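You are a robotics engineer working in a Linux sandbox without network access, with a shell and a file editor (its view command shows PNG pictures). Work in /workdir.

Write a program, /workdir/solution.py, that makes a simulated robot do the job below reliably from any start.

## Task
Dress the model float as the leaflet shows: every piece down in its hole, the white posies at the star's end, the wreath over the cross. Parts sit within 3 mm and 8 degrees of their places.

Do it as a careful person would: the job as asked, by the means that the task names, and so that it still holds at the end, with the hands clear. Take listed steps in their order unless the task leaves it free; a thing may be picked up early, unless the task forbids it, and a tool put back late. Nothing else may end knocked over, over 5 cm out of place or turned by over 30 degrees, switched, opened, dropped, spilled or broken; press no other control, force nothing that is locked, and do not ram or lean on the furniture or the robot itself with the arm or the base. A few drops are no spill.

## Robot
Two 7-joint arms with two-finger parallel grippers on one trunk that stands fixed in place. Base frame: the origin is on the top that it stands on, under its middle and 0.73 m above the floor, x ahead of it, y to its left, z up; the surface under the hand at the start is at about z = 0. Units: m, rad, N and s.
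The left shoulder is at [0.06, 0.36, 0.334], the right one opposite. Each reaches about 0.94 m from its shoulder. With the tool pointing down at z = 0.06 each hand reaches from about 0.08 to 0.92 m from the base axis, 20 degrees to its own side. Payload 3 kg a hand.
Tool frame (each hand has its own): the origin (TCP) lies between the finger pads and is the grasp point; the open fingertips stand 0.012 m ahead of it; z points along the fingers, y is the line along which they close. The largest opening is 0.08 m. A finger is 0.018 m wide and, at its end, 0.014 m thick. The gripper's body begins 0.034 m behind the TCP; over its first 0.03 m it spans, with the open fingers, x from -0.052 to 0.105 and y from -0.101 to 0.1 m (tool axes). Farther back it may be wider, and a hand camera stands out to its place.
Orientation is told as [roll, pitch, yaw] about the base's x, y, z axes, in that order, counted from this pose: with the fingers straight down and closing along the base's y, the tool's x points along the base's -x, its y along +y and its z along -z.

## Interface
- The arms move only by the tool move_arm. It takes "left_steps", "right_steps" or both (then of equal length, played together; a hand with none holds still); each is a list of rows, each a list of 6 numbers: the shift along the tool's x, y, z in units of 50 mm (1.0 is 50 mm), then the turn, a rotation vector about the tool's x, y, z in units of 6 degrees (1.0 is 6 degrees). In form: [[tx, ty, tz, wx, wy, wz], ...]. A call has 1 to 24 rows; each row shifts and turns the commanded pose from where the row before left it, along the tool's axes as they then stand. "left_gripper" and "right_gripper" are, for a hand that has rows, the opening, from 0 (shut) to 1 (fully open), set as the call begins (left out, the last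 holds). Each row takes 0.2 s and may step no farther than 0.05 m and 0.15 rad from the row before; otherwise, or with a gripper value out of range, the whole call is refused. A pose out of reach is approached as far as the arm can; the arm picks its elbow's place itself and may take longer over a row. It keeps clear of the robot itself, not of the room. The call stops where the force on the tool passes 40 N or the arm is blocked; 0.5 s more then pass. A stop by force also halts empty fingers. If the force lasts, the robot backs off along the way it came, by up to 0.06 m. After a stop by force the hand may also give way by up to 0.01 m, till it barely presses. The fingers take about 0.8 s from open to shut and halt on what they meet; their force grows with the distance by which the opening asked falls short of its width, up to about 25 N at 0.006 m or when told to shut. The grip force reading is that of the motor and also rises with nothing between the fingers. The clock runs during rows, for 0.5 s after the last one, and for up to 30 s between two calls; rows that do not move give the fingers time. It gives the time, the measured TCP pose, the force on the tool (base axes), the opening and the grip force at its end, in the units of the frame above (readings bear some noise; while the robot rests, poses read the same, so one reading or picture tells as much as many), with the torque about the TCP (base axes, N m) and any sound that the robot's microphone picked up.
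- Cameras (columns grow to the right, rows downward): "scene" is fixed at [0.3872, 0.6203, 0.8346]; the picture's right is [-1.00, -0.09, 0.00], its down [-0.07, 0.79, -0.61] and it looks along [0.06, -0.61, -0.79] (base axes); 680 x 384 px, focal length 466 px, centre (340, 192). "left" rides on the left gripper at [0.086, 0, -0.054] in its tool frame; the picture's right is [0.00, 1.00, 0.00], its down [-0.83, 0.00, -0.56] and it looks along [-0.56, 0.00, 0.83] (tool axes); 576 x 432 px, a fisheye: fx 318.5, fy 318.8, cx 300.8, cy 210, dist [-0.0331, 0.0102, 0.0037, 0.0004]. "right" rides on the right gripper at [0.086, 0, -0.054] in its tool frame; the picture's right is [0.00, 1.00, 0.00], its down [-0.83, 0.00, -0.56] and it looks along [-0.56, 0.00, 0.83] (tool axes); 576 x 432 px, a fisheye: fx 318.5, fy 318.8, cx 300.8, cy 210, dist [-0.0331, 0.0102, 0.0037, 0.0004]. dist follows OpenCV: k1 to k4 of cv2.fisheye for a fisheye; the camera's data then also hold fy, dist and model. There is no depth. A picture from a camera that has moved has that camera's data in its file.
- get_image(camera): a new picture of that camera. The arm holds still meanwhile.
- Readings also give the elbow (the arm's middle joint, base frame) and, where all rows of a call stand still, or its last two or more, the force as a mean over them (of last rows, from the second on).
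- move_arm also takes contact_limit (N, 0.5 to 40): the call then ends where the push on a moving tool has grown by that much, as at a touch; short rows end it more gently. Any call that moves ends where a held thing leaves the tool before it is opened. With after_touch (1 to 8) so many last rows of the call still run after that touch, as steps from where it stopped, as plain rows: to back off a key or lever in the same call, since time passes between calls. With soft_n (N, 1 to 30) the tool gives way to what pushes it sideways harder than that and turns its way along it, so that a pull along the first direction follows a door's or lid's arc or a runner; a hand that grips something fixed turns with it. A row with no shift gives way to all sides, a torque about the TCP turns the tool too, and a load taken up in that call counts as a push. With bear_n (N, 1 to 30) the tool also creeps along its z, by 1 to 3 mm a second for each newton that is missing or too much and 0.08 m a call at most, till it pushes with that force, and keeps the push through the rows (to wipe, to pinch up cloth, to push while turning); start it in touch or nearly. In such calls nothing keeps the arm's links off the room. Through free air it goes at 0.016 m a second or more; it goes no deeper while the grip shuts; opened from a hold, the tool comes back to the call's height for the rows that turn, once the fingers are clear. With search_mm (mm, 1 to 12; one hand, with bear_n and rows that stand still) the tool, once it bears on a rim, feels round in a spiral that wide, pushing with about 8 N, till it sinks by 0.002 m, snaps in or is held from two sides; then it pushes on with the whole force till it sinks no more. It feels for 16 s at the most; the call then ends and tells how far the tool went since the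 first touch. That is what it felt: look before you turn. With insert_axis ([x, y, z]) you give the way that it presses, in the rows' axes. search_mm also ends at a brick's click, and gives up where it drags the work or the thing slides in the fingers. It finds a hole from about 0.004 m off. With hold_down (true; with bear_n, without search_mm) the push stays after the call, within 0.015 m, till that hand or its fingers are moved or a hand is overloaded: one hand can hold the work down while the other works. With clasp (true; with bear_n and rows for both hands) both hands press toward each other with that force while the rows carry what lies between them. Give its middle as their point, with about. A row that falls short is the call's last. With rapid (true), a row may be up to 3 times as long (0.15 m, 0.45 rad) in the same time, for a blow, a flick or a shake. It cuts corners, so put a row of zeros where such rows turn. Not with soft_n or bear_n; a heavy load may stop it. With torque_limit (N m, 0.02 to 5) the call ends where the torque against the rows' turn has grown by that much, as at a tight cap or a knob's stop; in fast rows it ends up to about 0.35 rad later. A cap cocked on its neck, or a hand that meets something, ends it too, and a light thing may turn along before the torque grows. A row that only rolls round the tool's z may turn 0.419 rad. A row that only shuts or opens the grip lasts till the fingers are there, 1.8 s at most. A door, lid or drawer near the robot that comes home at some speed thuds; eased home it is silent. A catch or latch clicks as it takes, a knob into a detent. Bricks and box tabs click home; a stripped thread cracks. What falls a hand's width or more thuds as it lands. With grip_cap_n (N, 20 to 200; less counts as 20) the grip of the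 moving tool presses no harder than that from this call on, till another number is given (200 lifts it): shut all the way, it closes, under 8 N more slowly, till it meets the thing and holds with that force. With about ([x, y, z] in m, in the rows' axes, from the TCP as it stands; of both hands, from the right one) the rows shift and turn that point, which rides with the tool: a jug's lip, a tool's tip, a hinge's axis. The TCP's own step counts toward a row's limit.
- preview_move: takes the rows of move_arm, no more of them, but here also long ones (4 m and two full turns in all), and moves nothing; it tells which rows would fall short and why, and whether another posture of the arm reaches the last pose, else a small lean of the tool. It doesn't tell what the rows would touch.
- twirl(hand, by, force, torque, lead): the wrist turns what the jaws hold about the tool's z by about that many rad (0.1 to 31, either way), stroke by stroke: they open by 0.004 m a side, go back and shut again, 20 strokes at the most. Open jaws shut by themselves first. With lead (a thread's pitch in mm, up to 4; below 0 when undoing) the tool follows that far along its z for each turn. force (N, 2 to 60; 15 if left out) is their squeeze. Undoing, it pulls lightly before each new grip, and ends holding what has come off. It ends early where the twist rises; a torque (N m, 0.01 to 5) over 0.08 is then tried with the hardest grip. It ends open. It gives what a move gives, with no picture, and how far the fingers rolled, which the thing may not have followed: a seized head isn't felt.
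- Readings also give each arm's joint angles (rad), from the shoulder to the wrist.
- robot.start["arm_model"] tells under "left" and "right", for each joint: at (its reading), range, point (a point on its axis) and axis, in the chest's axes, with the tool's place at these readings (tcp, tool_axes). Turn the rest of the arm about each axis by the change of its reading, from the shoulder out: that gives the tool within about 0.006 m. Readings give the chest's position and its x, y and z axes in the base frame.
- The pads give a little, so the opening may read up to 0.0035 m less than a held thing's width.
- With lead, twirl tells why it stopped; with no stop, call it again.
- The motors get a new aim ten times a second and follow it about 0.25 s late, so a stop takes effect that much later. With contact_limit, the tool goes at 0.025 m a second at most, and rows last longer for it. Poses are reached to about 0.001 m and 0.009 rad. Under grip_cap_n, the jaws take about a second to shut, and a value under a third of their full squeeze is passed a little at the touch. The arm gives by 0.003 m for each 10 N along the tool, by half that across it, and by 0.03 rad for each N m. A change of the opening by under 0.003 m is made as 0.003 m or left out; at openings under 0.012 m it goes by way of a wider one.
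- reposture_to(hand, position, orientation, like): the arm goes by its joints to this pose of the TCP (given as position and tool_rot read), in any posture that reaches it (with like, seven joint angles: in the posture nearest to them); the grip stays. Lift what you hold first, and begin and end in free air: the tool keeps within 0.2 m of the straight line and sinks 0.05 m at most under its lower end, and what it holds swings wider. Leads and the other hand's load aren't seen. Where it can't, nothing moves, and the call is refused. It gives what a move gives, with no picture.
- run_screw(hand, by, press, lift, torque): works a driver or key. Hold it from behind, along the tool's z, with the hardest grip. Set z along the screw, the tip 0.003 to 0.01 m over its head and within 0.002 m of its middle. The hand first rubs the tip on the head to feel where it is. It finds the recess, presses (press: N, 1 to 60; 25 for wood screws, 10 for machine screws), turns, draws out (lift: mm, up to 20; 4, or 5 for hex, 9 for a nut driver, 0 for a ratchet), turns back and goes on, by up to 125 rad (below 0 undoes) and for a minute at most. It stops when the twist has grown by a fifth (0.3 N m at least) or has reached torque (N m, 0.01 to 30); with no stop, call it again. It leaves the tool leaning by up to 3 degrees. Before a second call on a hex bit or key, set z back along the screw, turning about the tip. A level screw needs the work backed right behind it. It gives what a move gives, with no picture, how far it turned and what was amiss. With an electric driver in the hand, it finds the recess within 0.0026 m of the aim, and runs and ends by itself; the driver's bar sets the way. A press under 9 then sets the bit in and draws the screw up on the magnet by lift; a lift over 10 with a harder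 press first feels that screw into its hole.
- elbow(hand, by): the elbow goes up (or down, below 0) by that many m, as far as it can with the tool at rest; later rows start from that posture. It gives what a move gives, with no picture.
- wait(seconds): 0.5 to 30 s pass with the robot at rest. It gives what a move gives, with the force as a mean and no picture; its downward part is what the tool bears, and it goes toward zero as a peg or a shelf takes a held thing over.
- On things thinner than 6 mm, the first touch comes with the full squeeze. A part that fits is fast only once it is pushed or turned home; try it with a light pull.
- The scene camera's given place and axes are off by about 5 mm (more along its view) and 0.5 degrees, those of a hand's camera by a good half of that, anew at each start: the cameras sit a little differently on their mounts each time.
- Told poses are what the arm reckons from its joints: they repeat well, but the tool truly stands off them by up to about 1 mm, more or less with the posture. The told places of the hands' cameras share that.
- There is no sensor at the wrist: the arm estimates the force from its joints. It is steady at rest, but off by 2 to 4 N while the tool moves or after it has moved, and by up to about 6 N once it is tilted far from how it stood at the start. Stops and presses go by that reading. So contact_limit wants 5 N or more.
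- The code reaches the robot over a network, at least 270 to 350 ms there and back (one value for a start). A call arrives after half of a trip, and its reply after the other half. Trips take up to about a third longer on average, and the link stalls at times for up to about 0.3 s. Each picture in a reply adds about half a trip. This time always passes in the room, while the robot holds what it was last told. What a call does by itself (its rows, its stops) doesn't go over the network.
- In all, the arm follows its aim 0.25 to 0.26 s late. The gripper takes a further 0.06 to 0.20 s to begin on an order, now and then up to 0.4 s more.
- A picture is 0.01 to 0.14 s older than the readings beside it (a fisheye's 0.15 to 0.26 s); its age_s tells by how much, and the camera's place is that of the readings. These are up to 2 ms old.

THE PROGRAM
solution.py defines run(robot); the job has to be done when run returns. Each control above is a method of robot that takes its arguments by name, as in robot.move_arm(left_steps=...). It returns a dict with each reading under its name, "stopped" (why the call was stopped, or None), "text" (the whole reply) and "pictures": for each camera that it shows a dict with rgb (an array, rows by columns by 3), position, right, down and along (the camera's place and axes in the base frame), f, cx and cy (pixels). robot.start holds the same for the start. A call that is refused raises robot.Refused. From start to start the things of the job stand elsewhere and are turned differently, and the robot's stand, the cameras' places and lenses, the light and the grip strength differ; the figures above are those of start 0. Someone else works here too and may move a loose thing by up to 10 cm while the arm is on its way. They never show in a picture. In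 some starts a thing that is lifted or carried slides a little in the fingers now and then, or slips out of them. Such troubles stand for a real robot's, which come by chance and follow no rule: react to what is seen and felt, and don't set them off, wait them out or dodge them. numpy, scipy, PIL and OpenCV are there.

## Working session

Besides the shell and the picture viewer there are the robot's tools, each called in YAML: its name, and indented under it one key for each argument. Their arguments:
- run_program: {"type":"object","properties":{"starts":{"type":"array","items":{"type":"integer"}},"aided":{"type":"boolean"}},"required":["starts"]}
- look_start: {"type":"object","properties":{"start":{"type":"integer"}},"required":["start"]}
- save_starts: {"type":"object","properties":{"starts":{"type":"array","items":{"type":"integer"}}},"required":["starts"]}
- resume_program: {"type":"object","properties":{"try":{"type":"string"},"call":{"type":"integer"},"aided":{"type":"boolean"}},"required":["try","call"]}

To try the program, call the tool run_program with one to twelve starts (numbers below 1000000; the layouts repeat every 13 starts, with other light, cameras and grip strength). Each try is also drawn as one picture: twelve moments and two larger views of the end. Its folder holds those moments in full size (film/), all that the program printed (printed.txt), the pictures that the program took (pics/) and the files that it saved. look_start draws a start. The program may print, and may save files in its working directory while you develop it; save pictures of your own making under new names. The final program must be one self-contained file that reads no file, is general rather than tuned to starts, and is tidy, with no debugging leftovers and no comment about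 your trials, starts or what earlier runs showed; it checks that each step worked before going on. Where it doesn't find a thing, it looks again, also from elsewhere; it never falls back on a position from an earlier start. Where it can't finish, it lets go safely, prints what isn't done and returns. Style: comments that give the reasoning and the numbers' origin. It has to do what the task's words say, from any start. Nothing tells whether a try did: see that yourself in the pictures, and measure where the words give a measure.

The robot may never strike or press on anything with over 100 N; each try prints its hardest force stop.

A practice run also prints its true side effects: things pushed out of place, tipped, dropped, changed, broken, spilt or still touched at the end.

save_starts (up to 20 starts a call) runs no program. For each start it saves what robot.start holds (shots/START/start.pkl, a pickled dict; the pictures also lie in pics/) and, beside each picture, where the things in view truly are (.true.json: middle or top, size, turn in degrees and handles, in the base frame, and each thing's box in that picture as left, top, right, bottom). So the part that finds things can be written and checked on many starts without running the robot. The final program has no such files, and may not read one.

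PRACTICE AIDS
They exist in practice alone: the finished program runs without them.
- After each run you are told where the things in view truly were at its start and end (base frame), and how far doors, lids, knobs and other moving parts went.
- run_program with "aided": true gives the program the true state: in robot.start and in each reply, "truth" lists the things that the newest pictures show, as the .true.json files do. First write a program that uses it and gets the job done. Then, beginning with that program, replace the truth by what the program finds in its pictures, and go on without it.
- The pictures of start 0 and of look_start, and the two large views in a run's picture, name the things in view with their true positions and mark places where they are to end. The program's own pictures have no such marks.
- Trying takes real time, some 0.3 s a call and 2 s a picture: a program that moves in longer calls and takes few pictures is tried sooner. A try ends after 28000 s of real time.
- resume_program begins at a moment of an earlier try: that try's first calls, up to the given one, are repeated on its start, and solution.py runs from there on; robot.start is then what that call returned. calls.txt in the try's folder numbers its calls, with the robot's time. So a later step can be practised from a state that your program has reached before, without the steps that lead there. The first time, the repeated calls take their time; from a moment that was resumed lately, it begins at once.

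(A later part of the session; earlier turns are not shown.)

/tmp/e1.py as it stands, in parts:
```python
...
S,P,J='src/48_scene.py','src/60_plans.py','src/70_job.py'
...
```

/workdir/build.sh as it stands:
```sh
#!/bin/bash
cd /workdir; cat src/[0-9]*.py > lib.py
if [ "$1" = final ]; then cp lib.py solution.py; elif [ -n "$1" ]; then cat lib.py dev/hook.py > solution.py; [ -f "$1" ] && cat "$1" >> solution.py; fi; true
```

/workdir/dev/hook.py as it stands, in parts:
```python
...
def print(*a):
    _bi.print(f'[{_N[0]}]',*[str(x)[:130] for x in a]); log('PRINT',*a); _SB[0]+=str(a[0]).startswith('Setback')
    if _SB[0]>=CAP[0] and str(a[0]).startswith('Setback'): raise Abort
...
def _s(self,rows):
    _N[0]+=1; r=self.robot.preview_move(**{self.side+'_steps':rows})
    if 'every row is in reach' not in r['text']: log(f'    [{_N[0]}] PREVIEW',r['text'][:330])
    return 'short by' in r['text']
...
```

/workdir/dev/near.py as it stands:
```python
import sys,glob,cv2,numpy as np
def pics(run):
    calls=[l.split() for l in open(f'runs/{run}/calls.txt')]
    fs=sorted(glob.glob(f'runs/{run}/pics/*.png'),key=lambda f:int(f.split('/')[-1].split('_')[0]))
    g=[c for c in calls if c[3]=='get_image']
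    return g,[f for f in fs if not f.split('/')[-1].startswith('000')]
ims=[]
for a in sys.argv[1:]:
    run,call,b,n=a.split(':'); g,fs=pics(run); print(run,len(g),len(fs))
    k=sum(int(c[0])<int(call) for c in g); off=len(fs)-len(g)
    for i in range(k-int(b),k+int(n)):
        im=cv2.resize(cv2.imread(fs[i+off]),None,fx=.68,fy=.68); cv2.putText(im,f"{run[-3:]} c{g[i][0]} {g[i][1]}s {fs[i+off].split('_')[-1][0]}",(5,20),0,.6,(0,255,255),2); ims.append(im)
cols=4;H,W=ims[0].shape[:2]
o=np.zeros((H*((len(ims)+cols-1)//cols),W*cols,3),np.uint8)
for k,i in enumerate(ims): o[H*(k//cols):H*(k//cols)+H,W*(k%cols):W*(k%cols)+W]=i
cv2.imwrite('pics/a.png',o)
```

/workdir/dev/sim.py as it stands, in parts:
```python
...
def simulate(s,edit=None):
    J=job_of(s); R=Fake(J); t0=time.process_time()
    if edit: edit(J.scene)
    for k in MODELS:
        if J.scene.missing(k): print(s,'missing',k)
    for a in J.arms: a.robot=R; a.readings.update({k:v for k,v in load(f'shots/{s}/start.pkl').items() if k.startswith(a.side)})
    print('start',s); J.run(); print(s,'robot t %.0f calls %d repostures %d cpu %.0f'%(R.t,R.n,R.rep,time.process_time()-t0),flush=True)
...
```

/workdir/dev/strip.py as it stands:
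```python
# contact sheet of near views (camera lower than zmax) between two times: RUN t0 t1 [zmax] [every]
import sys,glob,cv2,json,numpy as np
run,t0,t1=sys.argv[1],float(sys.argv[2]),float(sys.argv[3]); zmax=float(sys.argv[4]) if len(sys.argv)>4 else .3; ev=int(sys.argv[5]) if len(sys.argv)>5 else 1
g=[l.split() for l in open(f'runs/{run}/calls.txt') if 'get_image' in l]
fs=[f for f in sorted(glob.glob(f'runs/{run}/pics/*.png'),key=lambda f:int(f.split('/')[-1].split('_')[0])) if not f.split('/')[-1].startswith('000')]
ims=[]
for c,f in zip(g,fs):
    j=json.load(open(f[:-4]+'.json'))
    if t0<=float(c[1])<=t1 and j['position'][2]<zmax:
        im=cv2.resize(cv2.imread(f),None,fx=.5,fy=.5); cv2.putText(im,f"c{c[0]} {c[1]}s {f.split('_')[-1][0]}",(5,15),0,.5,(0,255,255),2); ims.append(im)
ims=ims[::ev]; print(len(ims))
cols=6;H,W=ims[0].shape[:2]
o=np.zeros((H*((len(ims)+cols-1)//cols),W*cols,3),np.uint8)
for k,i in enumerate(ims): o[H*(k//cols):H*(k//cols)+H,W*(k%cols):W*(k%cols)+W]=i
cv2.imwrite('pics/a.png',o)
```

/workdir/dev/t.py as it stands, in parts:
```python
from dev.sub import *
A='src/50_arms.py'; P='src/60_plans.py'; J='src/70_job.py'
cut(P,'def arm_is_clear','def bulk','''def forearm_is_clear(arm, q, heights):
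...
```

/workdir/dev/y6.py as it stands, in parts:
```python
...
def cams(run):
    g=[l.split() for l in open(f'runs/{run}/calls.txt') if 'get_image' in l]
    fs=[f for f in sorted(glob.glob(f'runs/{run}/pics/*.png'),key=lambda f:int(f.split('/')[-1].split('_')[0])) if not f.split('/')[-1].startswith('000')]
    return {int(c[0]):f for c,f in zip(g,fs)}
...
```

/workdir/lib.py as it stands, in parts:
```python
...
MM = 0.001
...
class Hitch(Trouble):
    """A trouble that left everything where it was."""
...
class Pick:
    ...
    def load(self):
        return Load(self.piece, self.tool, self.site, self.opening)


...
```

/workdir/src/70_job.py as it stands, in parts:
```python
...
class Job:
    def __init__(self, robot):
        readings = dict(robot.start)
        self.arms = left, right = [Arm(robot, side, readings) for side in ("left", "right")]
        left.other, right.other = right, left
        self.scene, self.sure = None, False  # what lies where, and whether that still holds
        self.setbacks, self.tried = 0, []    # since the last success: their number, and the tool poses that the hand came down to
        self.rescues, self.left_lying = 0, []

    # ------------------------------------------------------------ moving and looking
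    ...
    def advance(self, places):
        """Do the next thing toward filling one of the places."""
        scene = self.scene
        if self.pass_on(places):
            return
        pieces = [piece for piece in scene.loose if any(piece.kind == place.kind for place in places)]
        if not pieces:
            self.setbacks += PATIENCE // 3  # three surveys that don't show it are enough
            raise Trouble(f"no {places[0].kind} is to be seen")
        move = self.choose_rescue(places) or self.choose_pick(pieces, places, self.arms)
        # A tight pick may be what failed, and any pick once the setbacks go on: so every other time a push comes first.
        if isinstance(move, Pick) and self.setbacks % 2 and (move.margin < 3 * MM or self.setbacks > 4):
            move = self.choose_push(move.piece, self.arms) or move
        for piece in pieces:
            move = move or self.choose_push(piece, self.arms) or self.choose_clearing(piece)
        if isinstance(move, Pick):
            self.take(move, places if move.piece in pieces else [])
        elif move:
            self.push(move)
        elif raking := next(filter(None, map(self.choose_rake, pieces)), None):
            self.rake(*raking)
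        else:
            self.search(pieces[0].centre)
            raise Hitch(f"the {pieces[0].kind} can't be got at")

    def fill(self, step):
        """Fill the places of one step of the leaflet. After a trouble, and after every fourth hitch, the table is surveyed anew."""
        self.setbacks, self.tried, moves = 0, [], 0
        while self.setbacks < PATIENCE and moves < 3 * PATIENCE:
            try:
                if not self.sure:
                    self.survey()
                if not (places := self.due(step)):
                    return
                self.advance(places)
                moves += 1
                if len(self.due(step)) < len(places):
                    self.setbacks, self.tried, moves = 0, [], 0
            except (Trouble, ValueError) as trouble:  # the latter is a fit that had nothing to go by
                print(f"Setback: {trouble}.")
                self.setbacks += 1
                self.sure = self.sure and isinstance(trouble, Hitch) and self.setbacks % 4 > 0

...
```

View /workdir/pics/b.png

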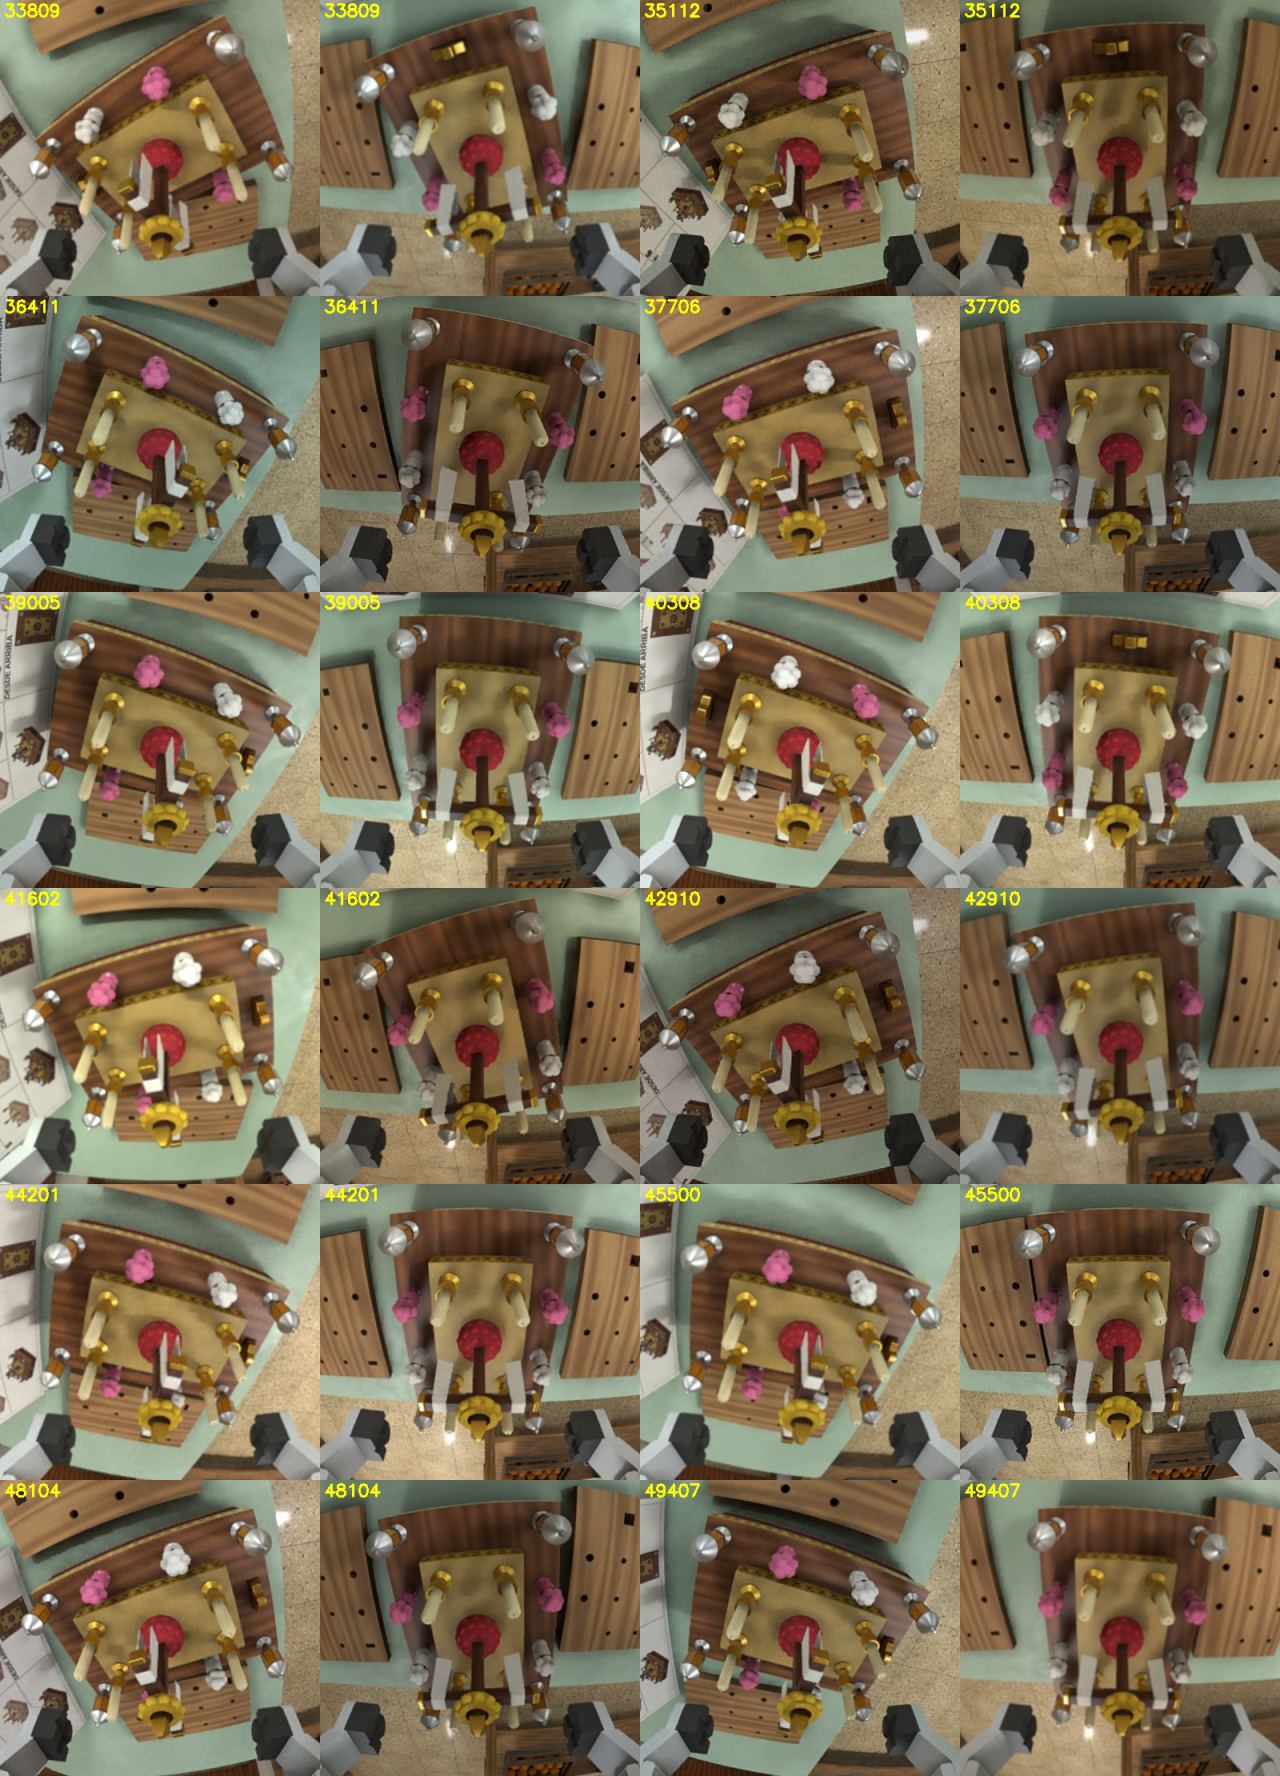

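View /workdir/pics/a.png

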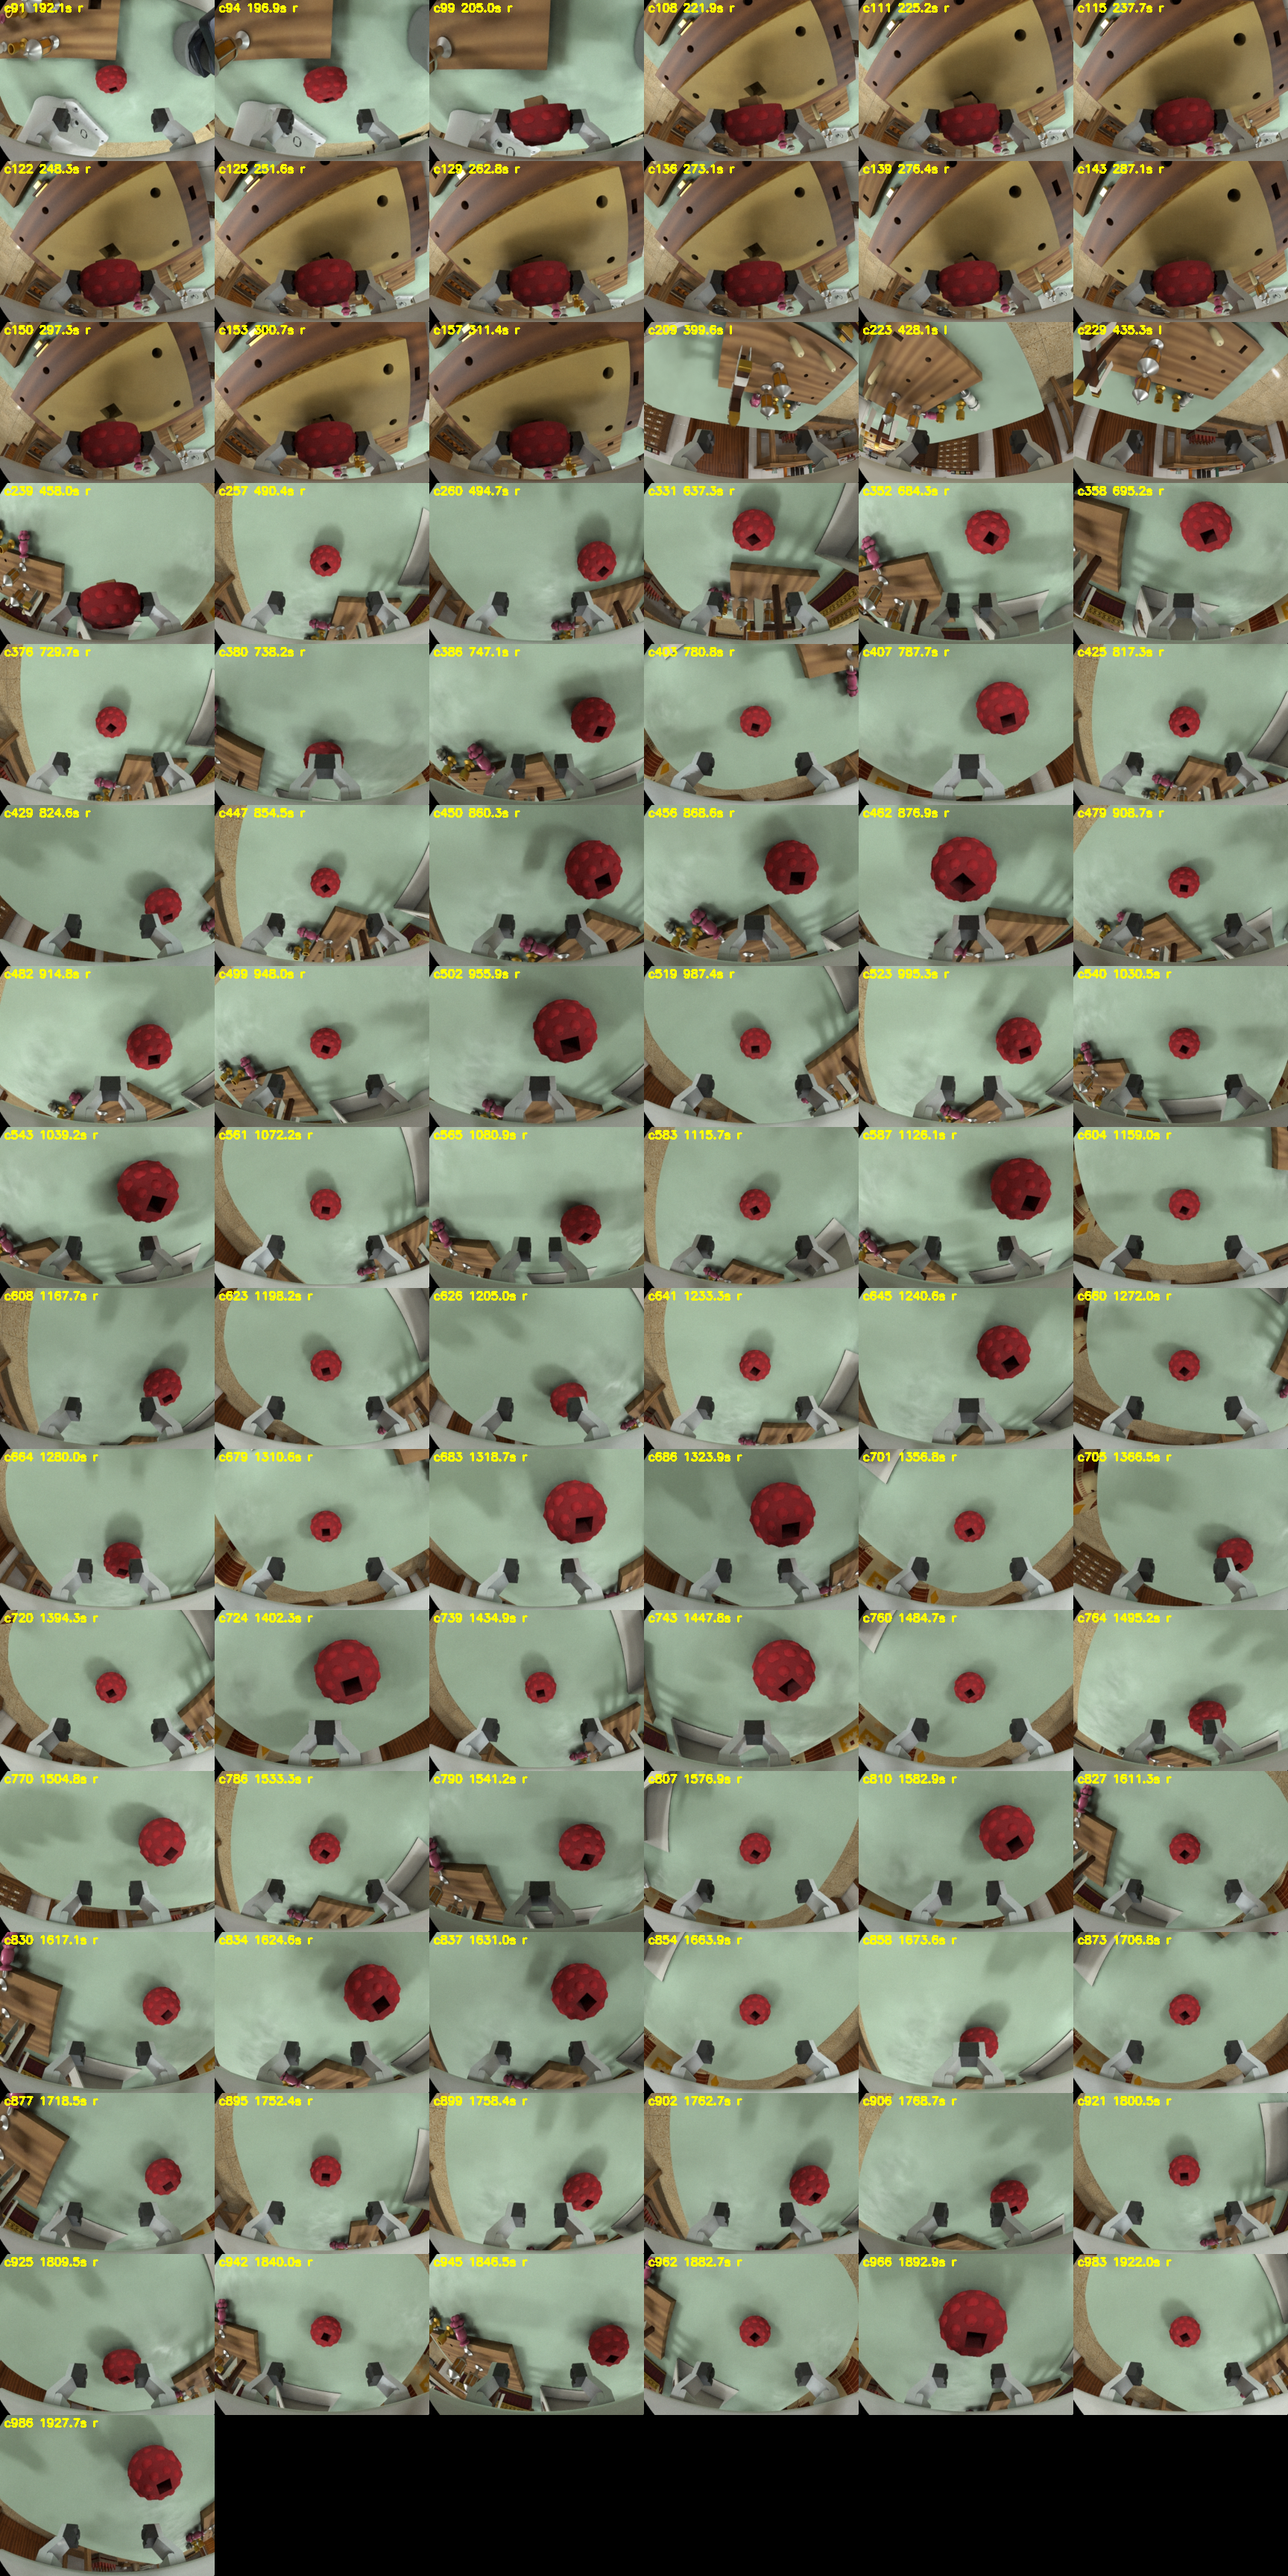

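```bash
cd /workdir; python dev/strip.py 040_start40308 1930 2300 0.235 3 && cp pics/a.png pics/b1.png && python dev/strip.py 040_start35112 180 900 0.2 2 && cp pics/a.png pics/b2.png && python - <<'E'
import cv2,numpy as np
i=np.vstack([cv2.imread(f'pics/b{k}.png') for k in (1,2)]); cv2.imwrite('pics/b.png',cv2.resize(i,None,fx=.8,fy=.8,interpolation=cv2.INTER_AREA))
from dev.y6 import cams
C=cams('040_start40308')
cv2.imwrite('pics/a.png',np.vstack([np.hstack([cv2.imread(C[c])[130:,130:470] for c in r]) for r in ((91,94,99,108),(111,115,122,239))]))
E
```

```text
15
13
```

View /workdir/pics/b.png

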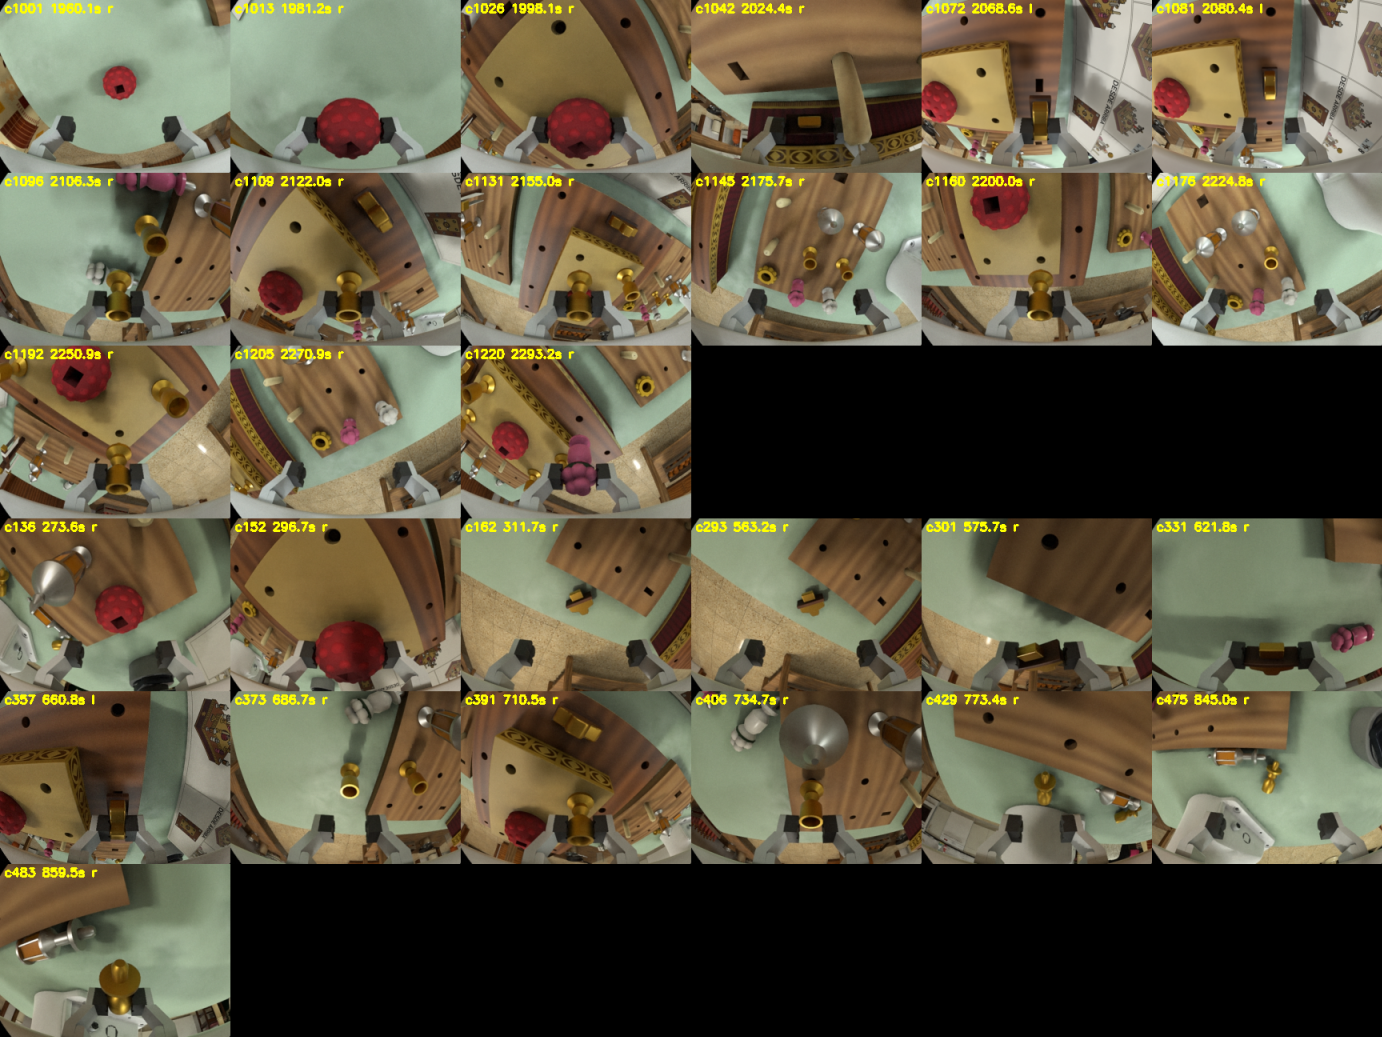

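View /workdir/pics/a.png

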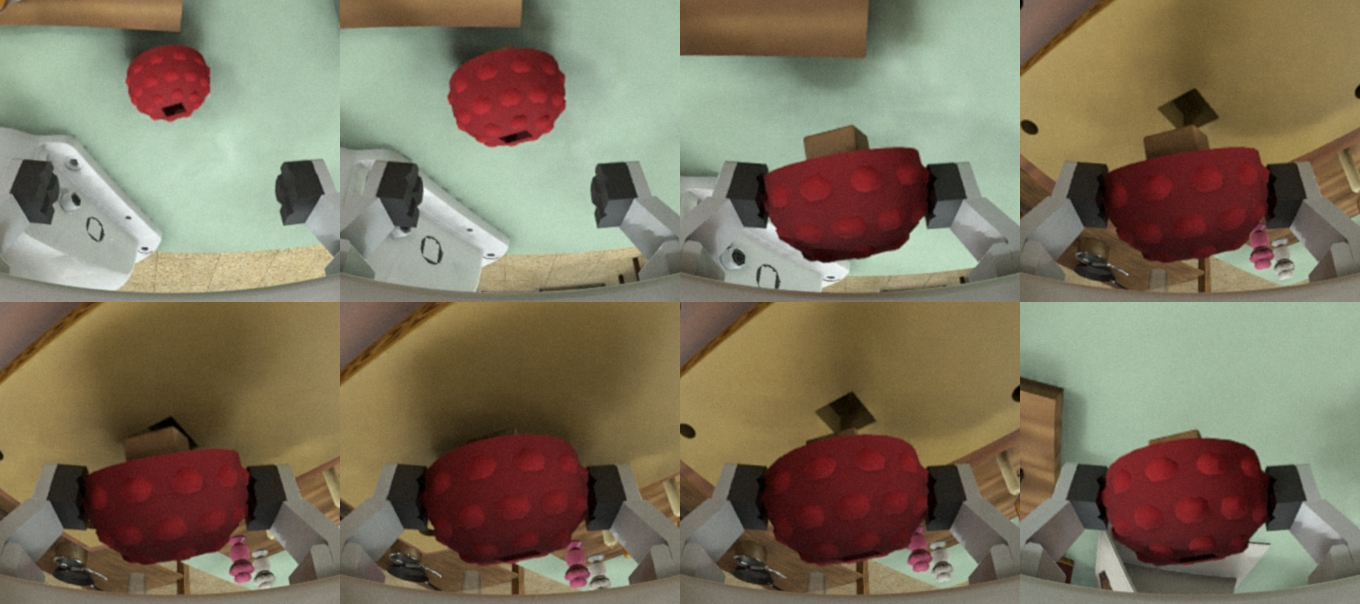

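```bash
cd /workdir && export OMP_NUM_THREADS=1 OPENBLAS_NUM_THREADS=1 && cat > dev/y11.py <<'E'
# five setbacks with the mound, then it is laid down: how many pushes follow?
from dev.sim import *
n=[0,0]; _s=Job.seat; _p=Job.push
class Stop(BaseException): pass
def seat(J,arm,*a):
    if arm.load.kind=='mound' and n[0]<5:
        n[0]+=1
        if n[0]==5: arm.load.tries=[]
        raise Hitch('forced')
    _s(J,arm,*a)
    if any(p.kind=='mound' for p in J.scene.seated): print('mound seated after',n[1],'pushes'); raise Stop
def push(J,m):
    n[1]+=m.piece.kind=='mound'
    if n[1]>5: print('LOOP'); raise Stop
    _p(J,m)
Job.seat=seat; Job.push=push
try: simulate(8)
except Stop: pass
E
./build.sh; timeout 280 python -m dev.y11 | grep -v forced
python - <<'E'
from dev.sub import *
f='src/70_job.py'
sub(f,"""        self.rescues, self.left_lying = 0, []
""","""        self.shoves = 0                      # pushes since the last setback
        self.rescues, self.left_lying = 0, []
""")
sub(f,"""        # A tight pick may be what failed, and any pick once the setbacks go on: so every other time a push comes first.
        if isinstance(move, Pick) and self.setbacks % 2 and (move.margin < 3 * MM or self.setbacks > 4):
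""","""        # A tight pick may be what failed, and any pick once the setbacks go on. So after every
        # other setback one push comes first, or up to three while the pick stays tight.
        if isinstance(move, Pick) and self.setbacks % 2 and self.shoves < (3 if move.margin < 3 * MM else int(self.setbacks > 4)):
""")
sub(f,"""        elif move:
            self.push(move)
""","""        elif move:
            self.shoves += 1
            self.push(move)
""")
sub(f,"""                self.setbacks += 1
                self.sure""","""                self.setbacks, self.shoves = self.setbacks + 1, 0
                self.sure""")
E
echo ---- after; ./build.sh; timeout 280 python -m dev.y11 | grep -v forced
```

```text
start 8
   MOVED mound [ 530. -420.    0.] tilt 34
   PUSH mound [ 19. -23.  -0.]
   MOVED mound [ 542. -447.    0.] tilt 34
   PUSH mound [-13.  27.   0.]
   MOVED mound [ 526. -423.    0.] tilt 34
   PUSH mound [ 16. -25.  -0.]
   MOVED mound [ 542. -448.    0.] tilt 34
   PUSH mound [-19.  23.   0.]
   MOVED mound [ 530. -421.    0.] tilt 34
   PUSH mound [ 19. -23.  -0.]
   MOVED mound [ 543. -448.    0.] tilt 34
LOOP
---- after
start 8
   MOVED mound [ 530. -420.    0.] tilt 34
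   PUSH mound [ 19. -23.  -0.]
   MOVED mound [ 542. -447.    0.] tilt 34
mound seated after 1 pushes
```

```bash
cd /workdir && for s in 41602 45500 42910; do echo $s $(grep wait runs/040_start$s/calls.txt | tr '\n' ';'); done; python - <<'E'
# where the surveys begin (several high pictures in a row)
from dev.y6 import *
for r in ('040_start41602','040_start45500','040_start42910','039_start24709'):
    C=cams(r); t={int(l.split()[0]):l.split()[1] for l in open(f'runs/{r}/calls.txt')}; ks=list(C); z=np.array([cam(C[c])[2,3] for c in ks])>.36
    print(r,[(ks[i],t[ks[i]]) for i in range(1,len(ks)-6) if z[i:i+6].all() and not z[i-1]])
E
```

```text
41602 266 474.6 s wait;
45500 502 745.5 s wait;718 1062.4 s wait;
42910
040_start41602 [(274, '486.3'), (869, '1404.6')]
040_start45500 [(509, '752.8'), (744, '1093.1')]
040_start42910 [(590, '951.1')]
039_start24709 [(143, '261.5'), (424, '758.5'), (575, '1039.0'), (777, '1461.2'), (1219, '2208.2'), (1286, '2324.8'), (1352, '2437.6')]
```

```bash
cd /workdir && python dev/near.py 040_start41602:266:2:2 040_start41602:869:4:0 040_start45500:502:1:3 040_start45500:718:1:3 040_start42910:590:4:0 039_start24709:575:4:0 && python -c "
import cv2;i=cv2.imread('pics/a.png');cv2.imwrite('pics/a.png',cv2.resize(i,None,fx=.8,fy=.8,interpolation=cv2.INTER_AREA))"
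```

```text
040_start41602 283 283
040_start41602 283 283
040_start45500 234 234
040_start45500 234 234
040_start42910 265 265
039_start24709 399 399
```

View /workdir/pics/a.png

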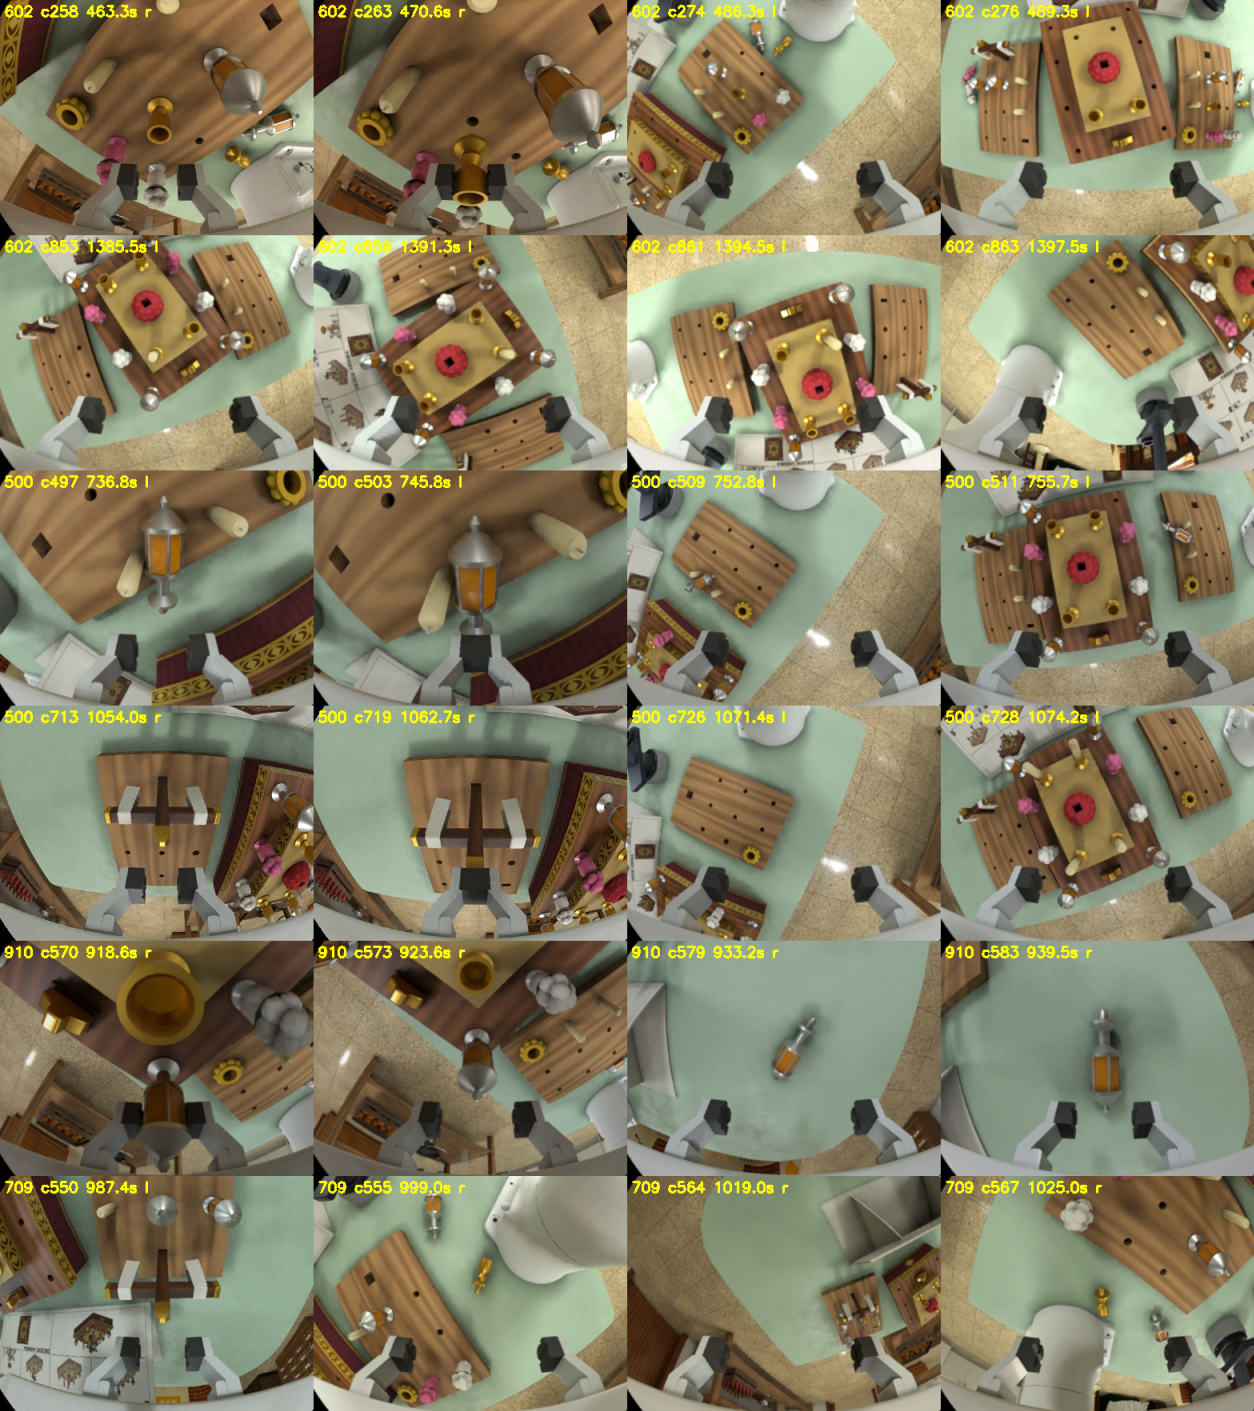

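```bash
cd /workdir && export OMP_NUM_THREADS=1 OPENBLAS_NUM_THREADS=1 && awk 'length>140{print FILENAME":"FNR}' src/*.py; ./build.sh final && python -m py_compile solution.py && cp -r src bak/src_run041 && cp solution.py bak/solution_run041.py && diff solution.py bak/solution_run040.py
```

```text
2044d2043
<         self.shoves = 0                      # pushes since the last setback
2554,2556c2553,2554
<         # A tight pick may be what failed, and any pick once the setbacks go on. So after every
<         # other setback one push comes first, or up to three while the pick stays tight.
<         if isinstance(move, Pick) and self.setbacks % 2 and self.shoves < (3 if move.margin < 3 * MM else int(self.setbacks > 4)):
---
>         # A tight pick may be what failed, and any pick once the setbacks go on: so every other time a push comes first.
>         if isinstance(move, Pick) and self.setbacks % 2 and (move.margin < 3 * MM or self.setbacks > 4):
2563d2560
<             self.shoves += 1
2586c2583
<                 self.setbacks, self.shoves = self.setbacks + 1, 0
---
>                 self.setbacks += 1
```

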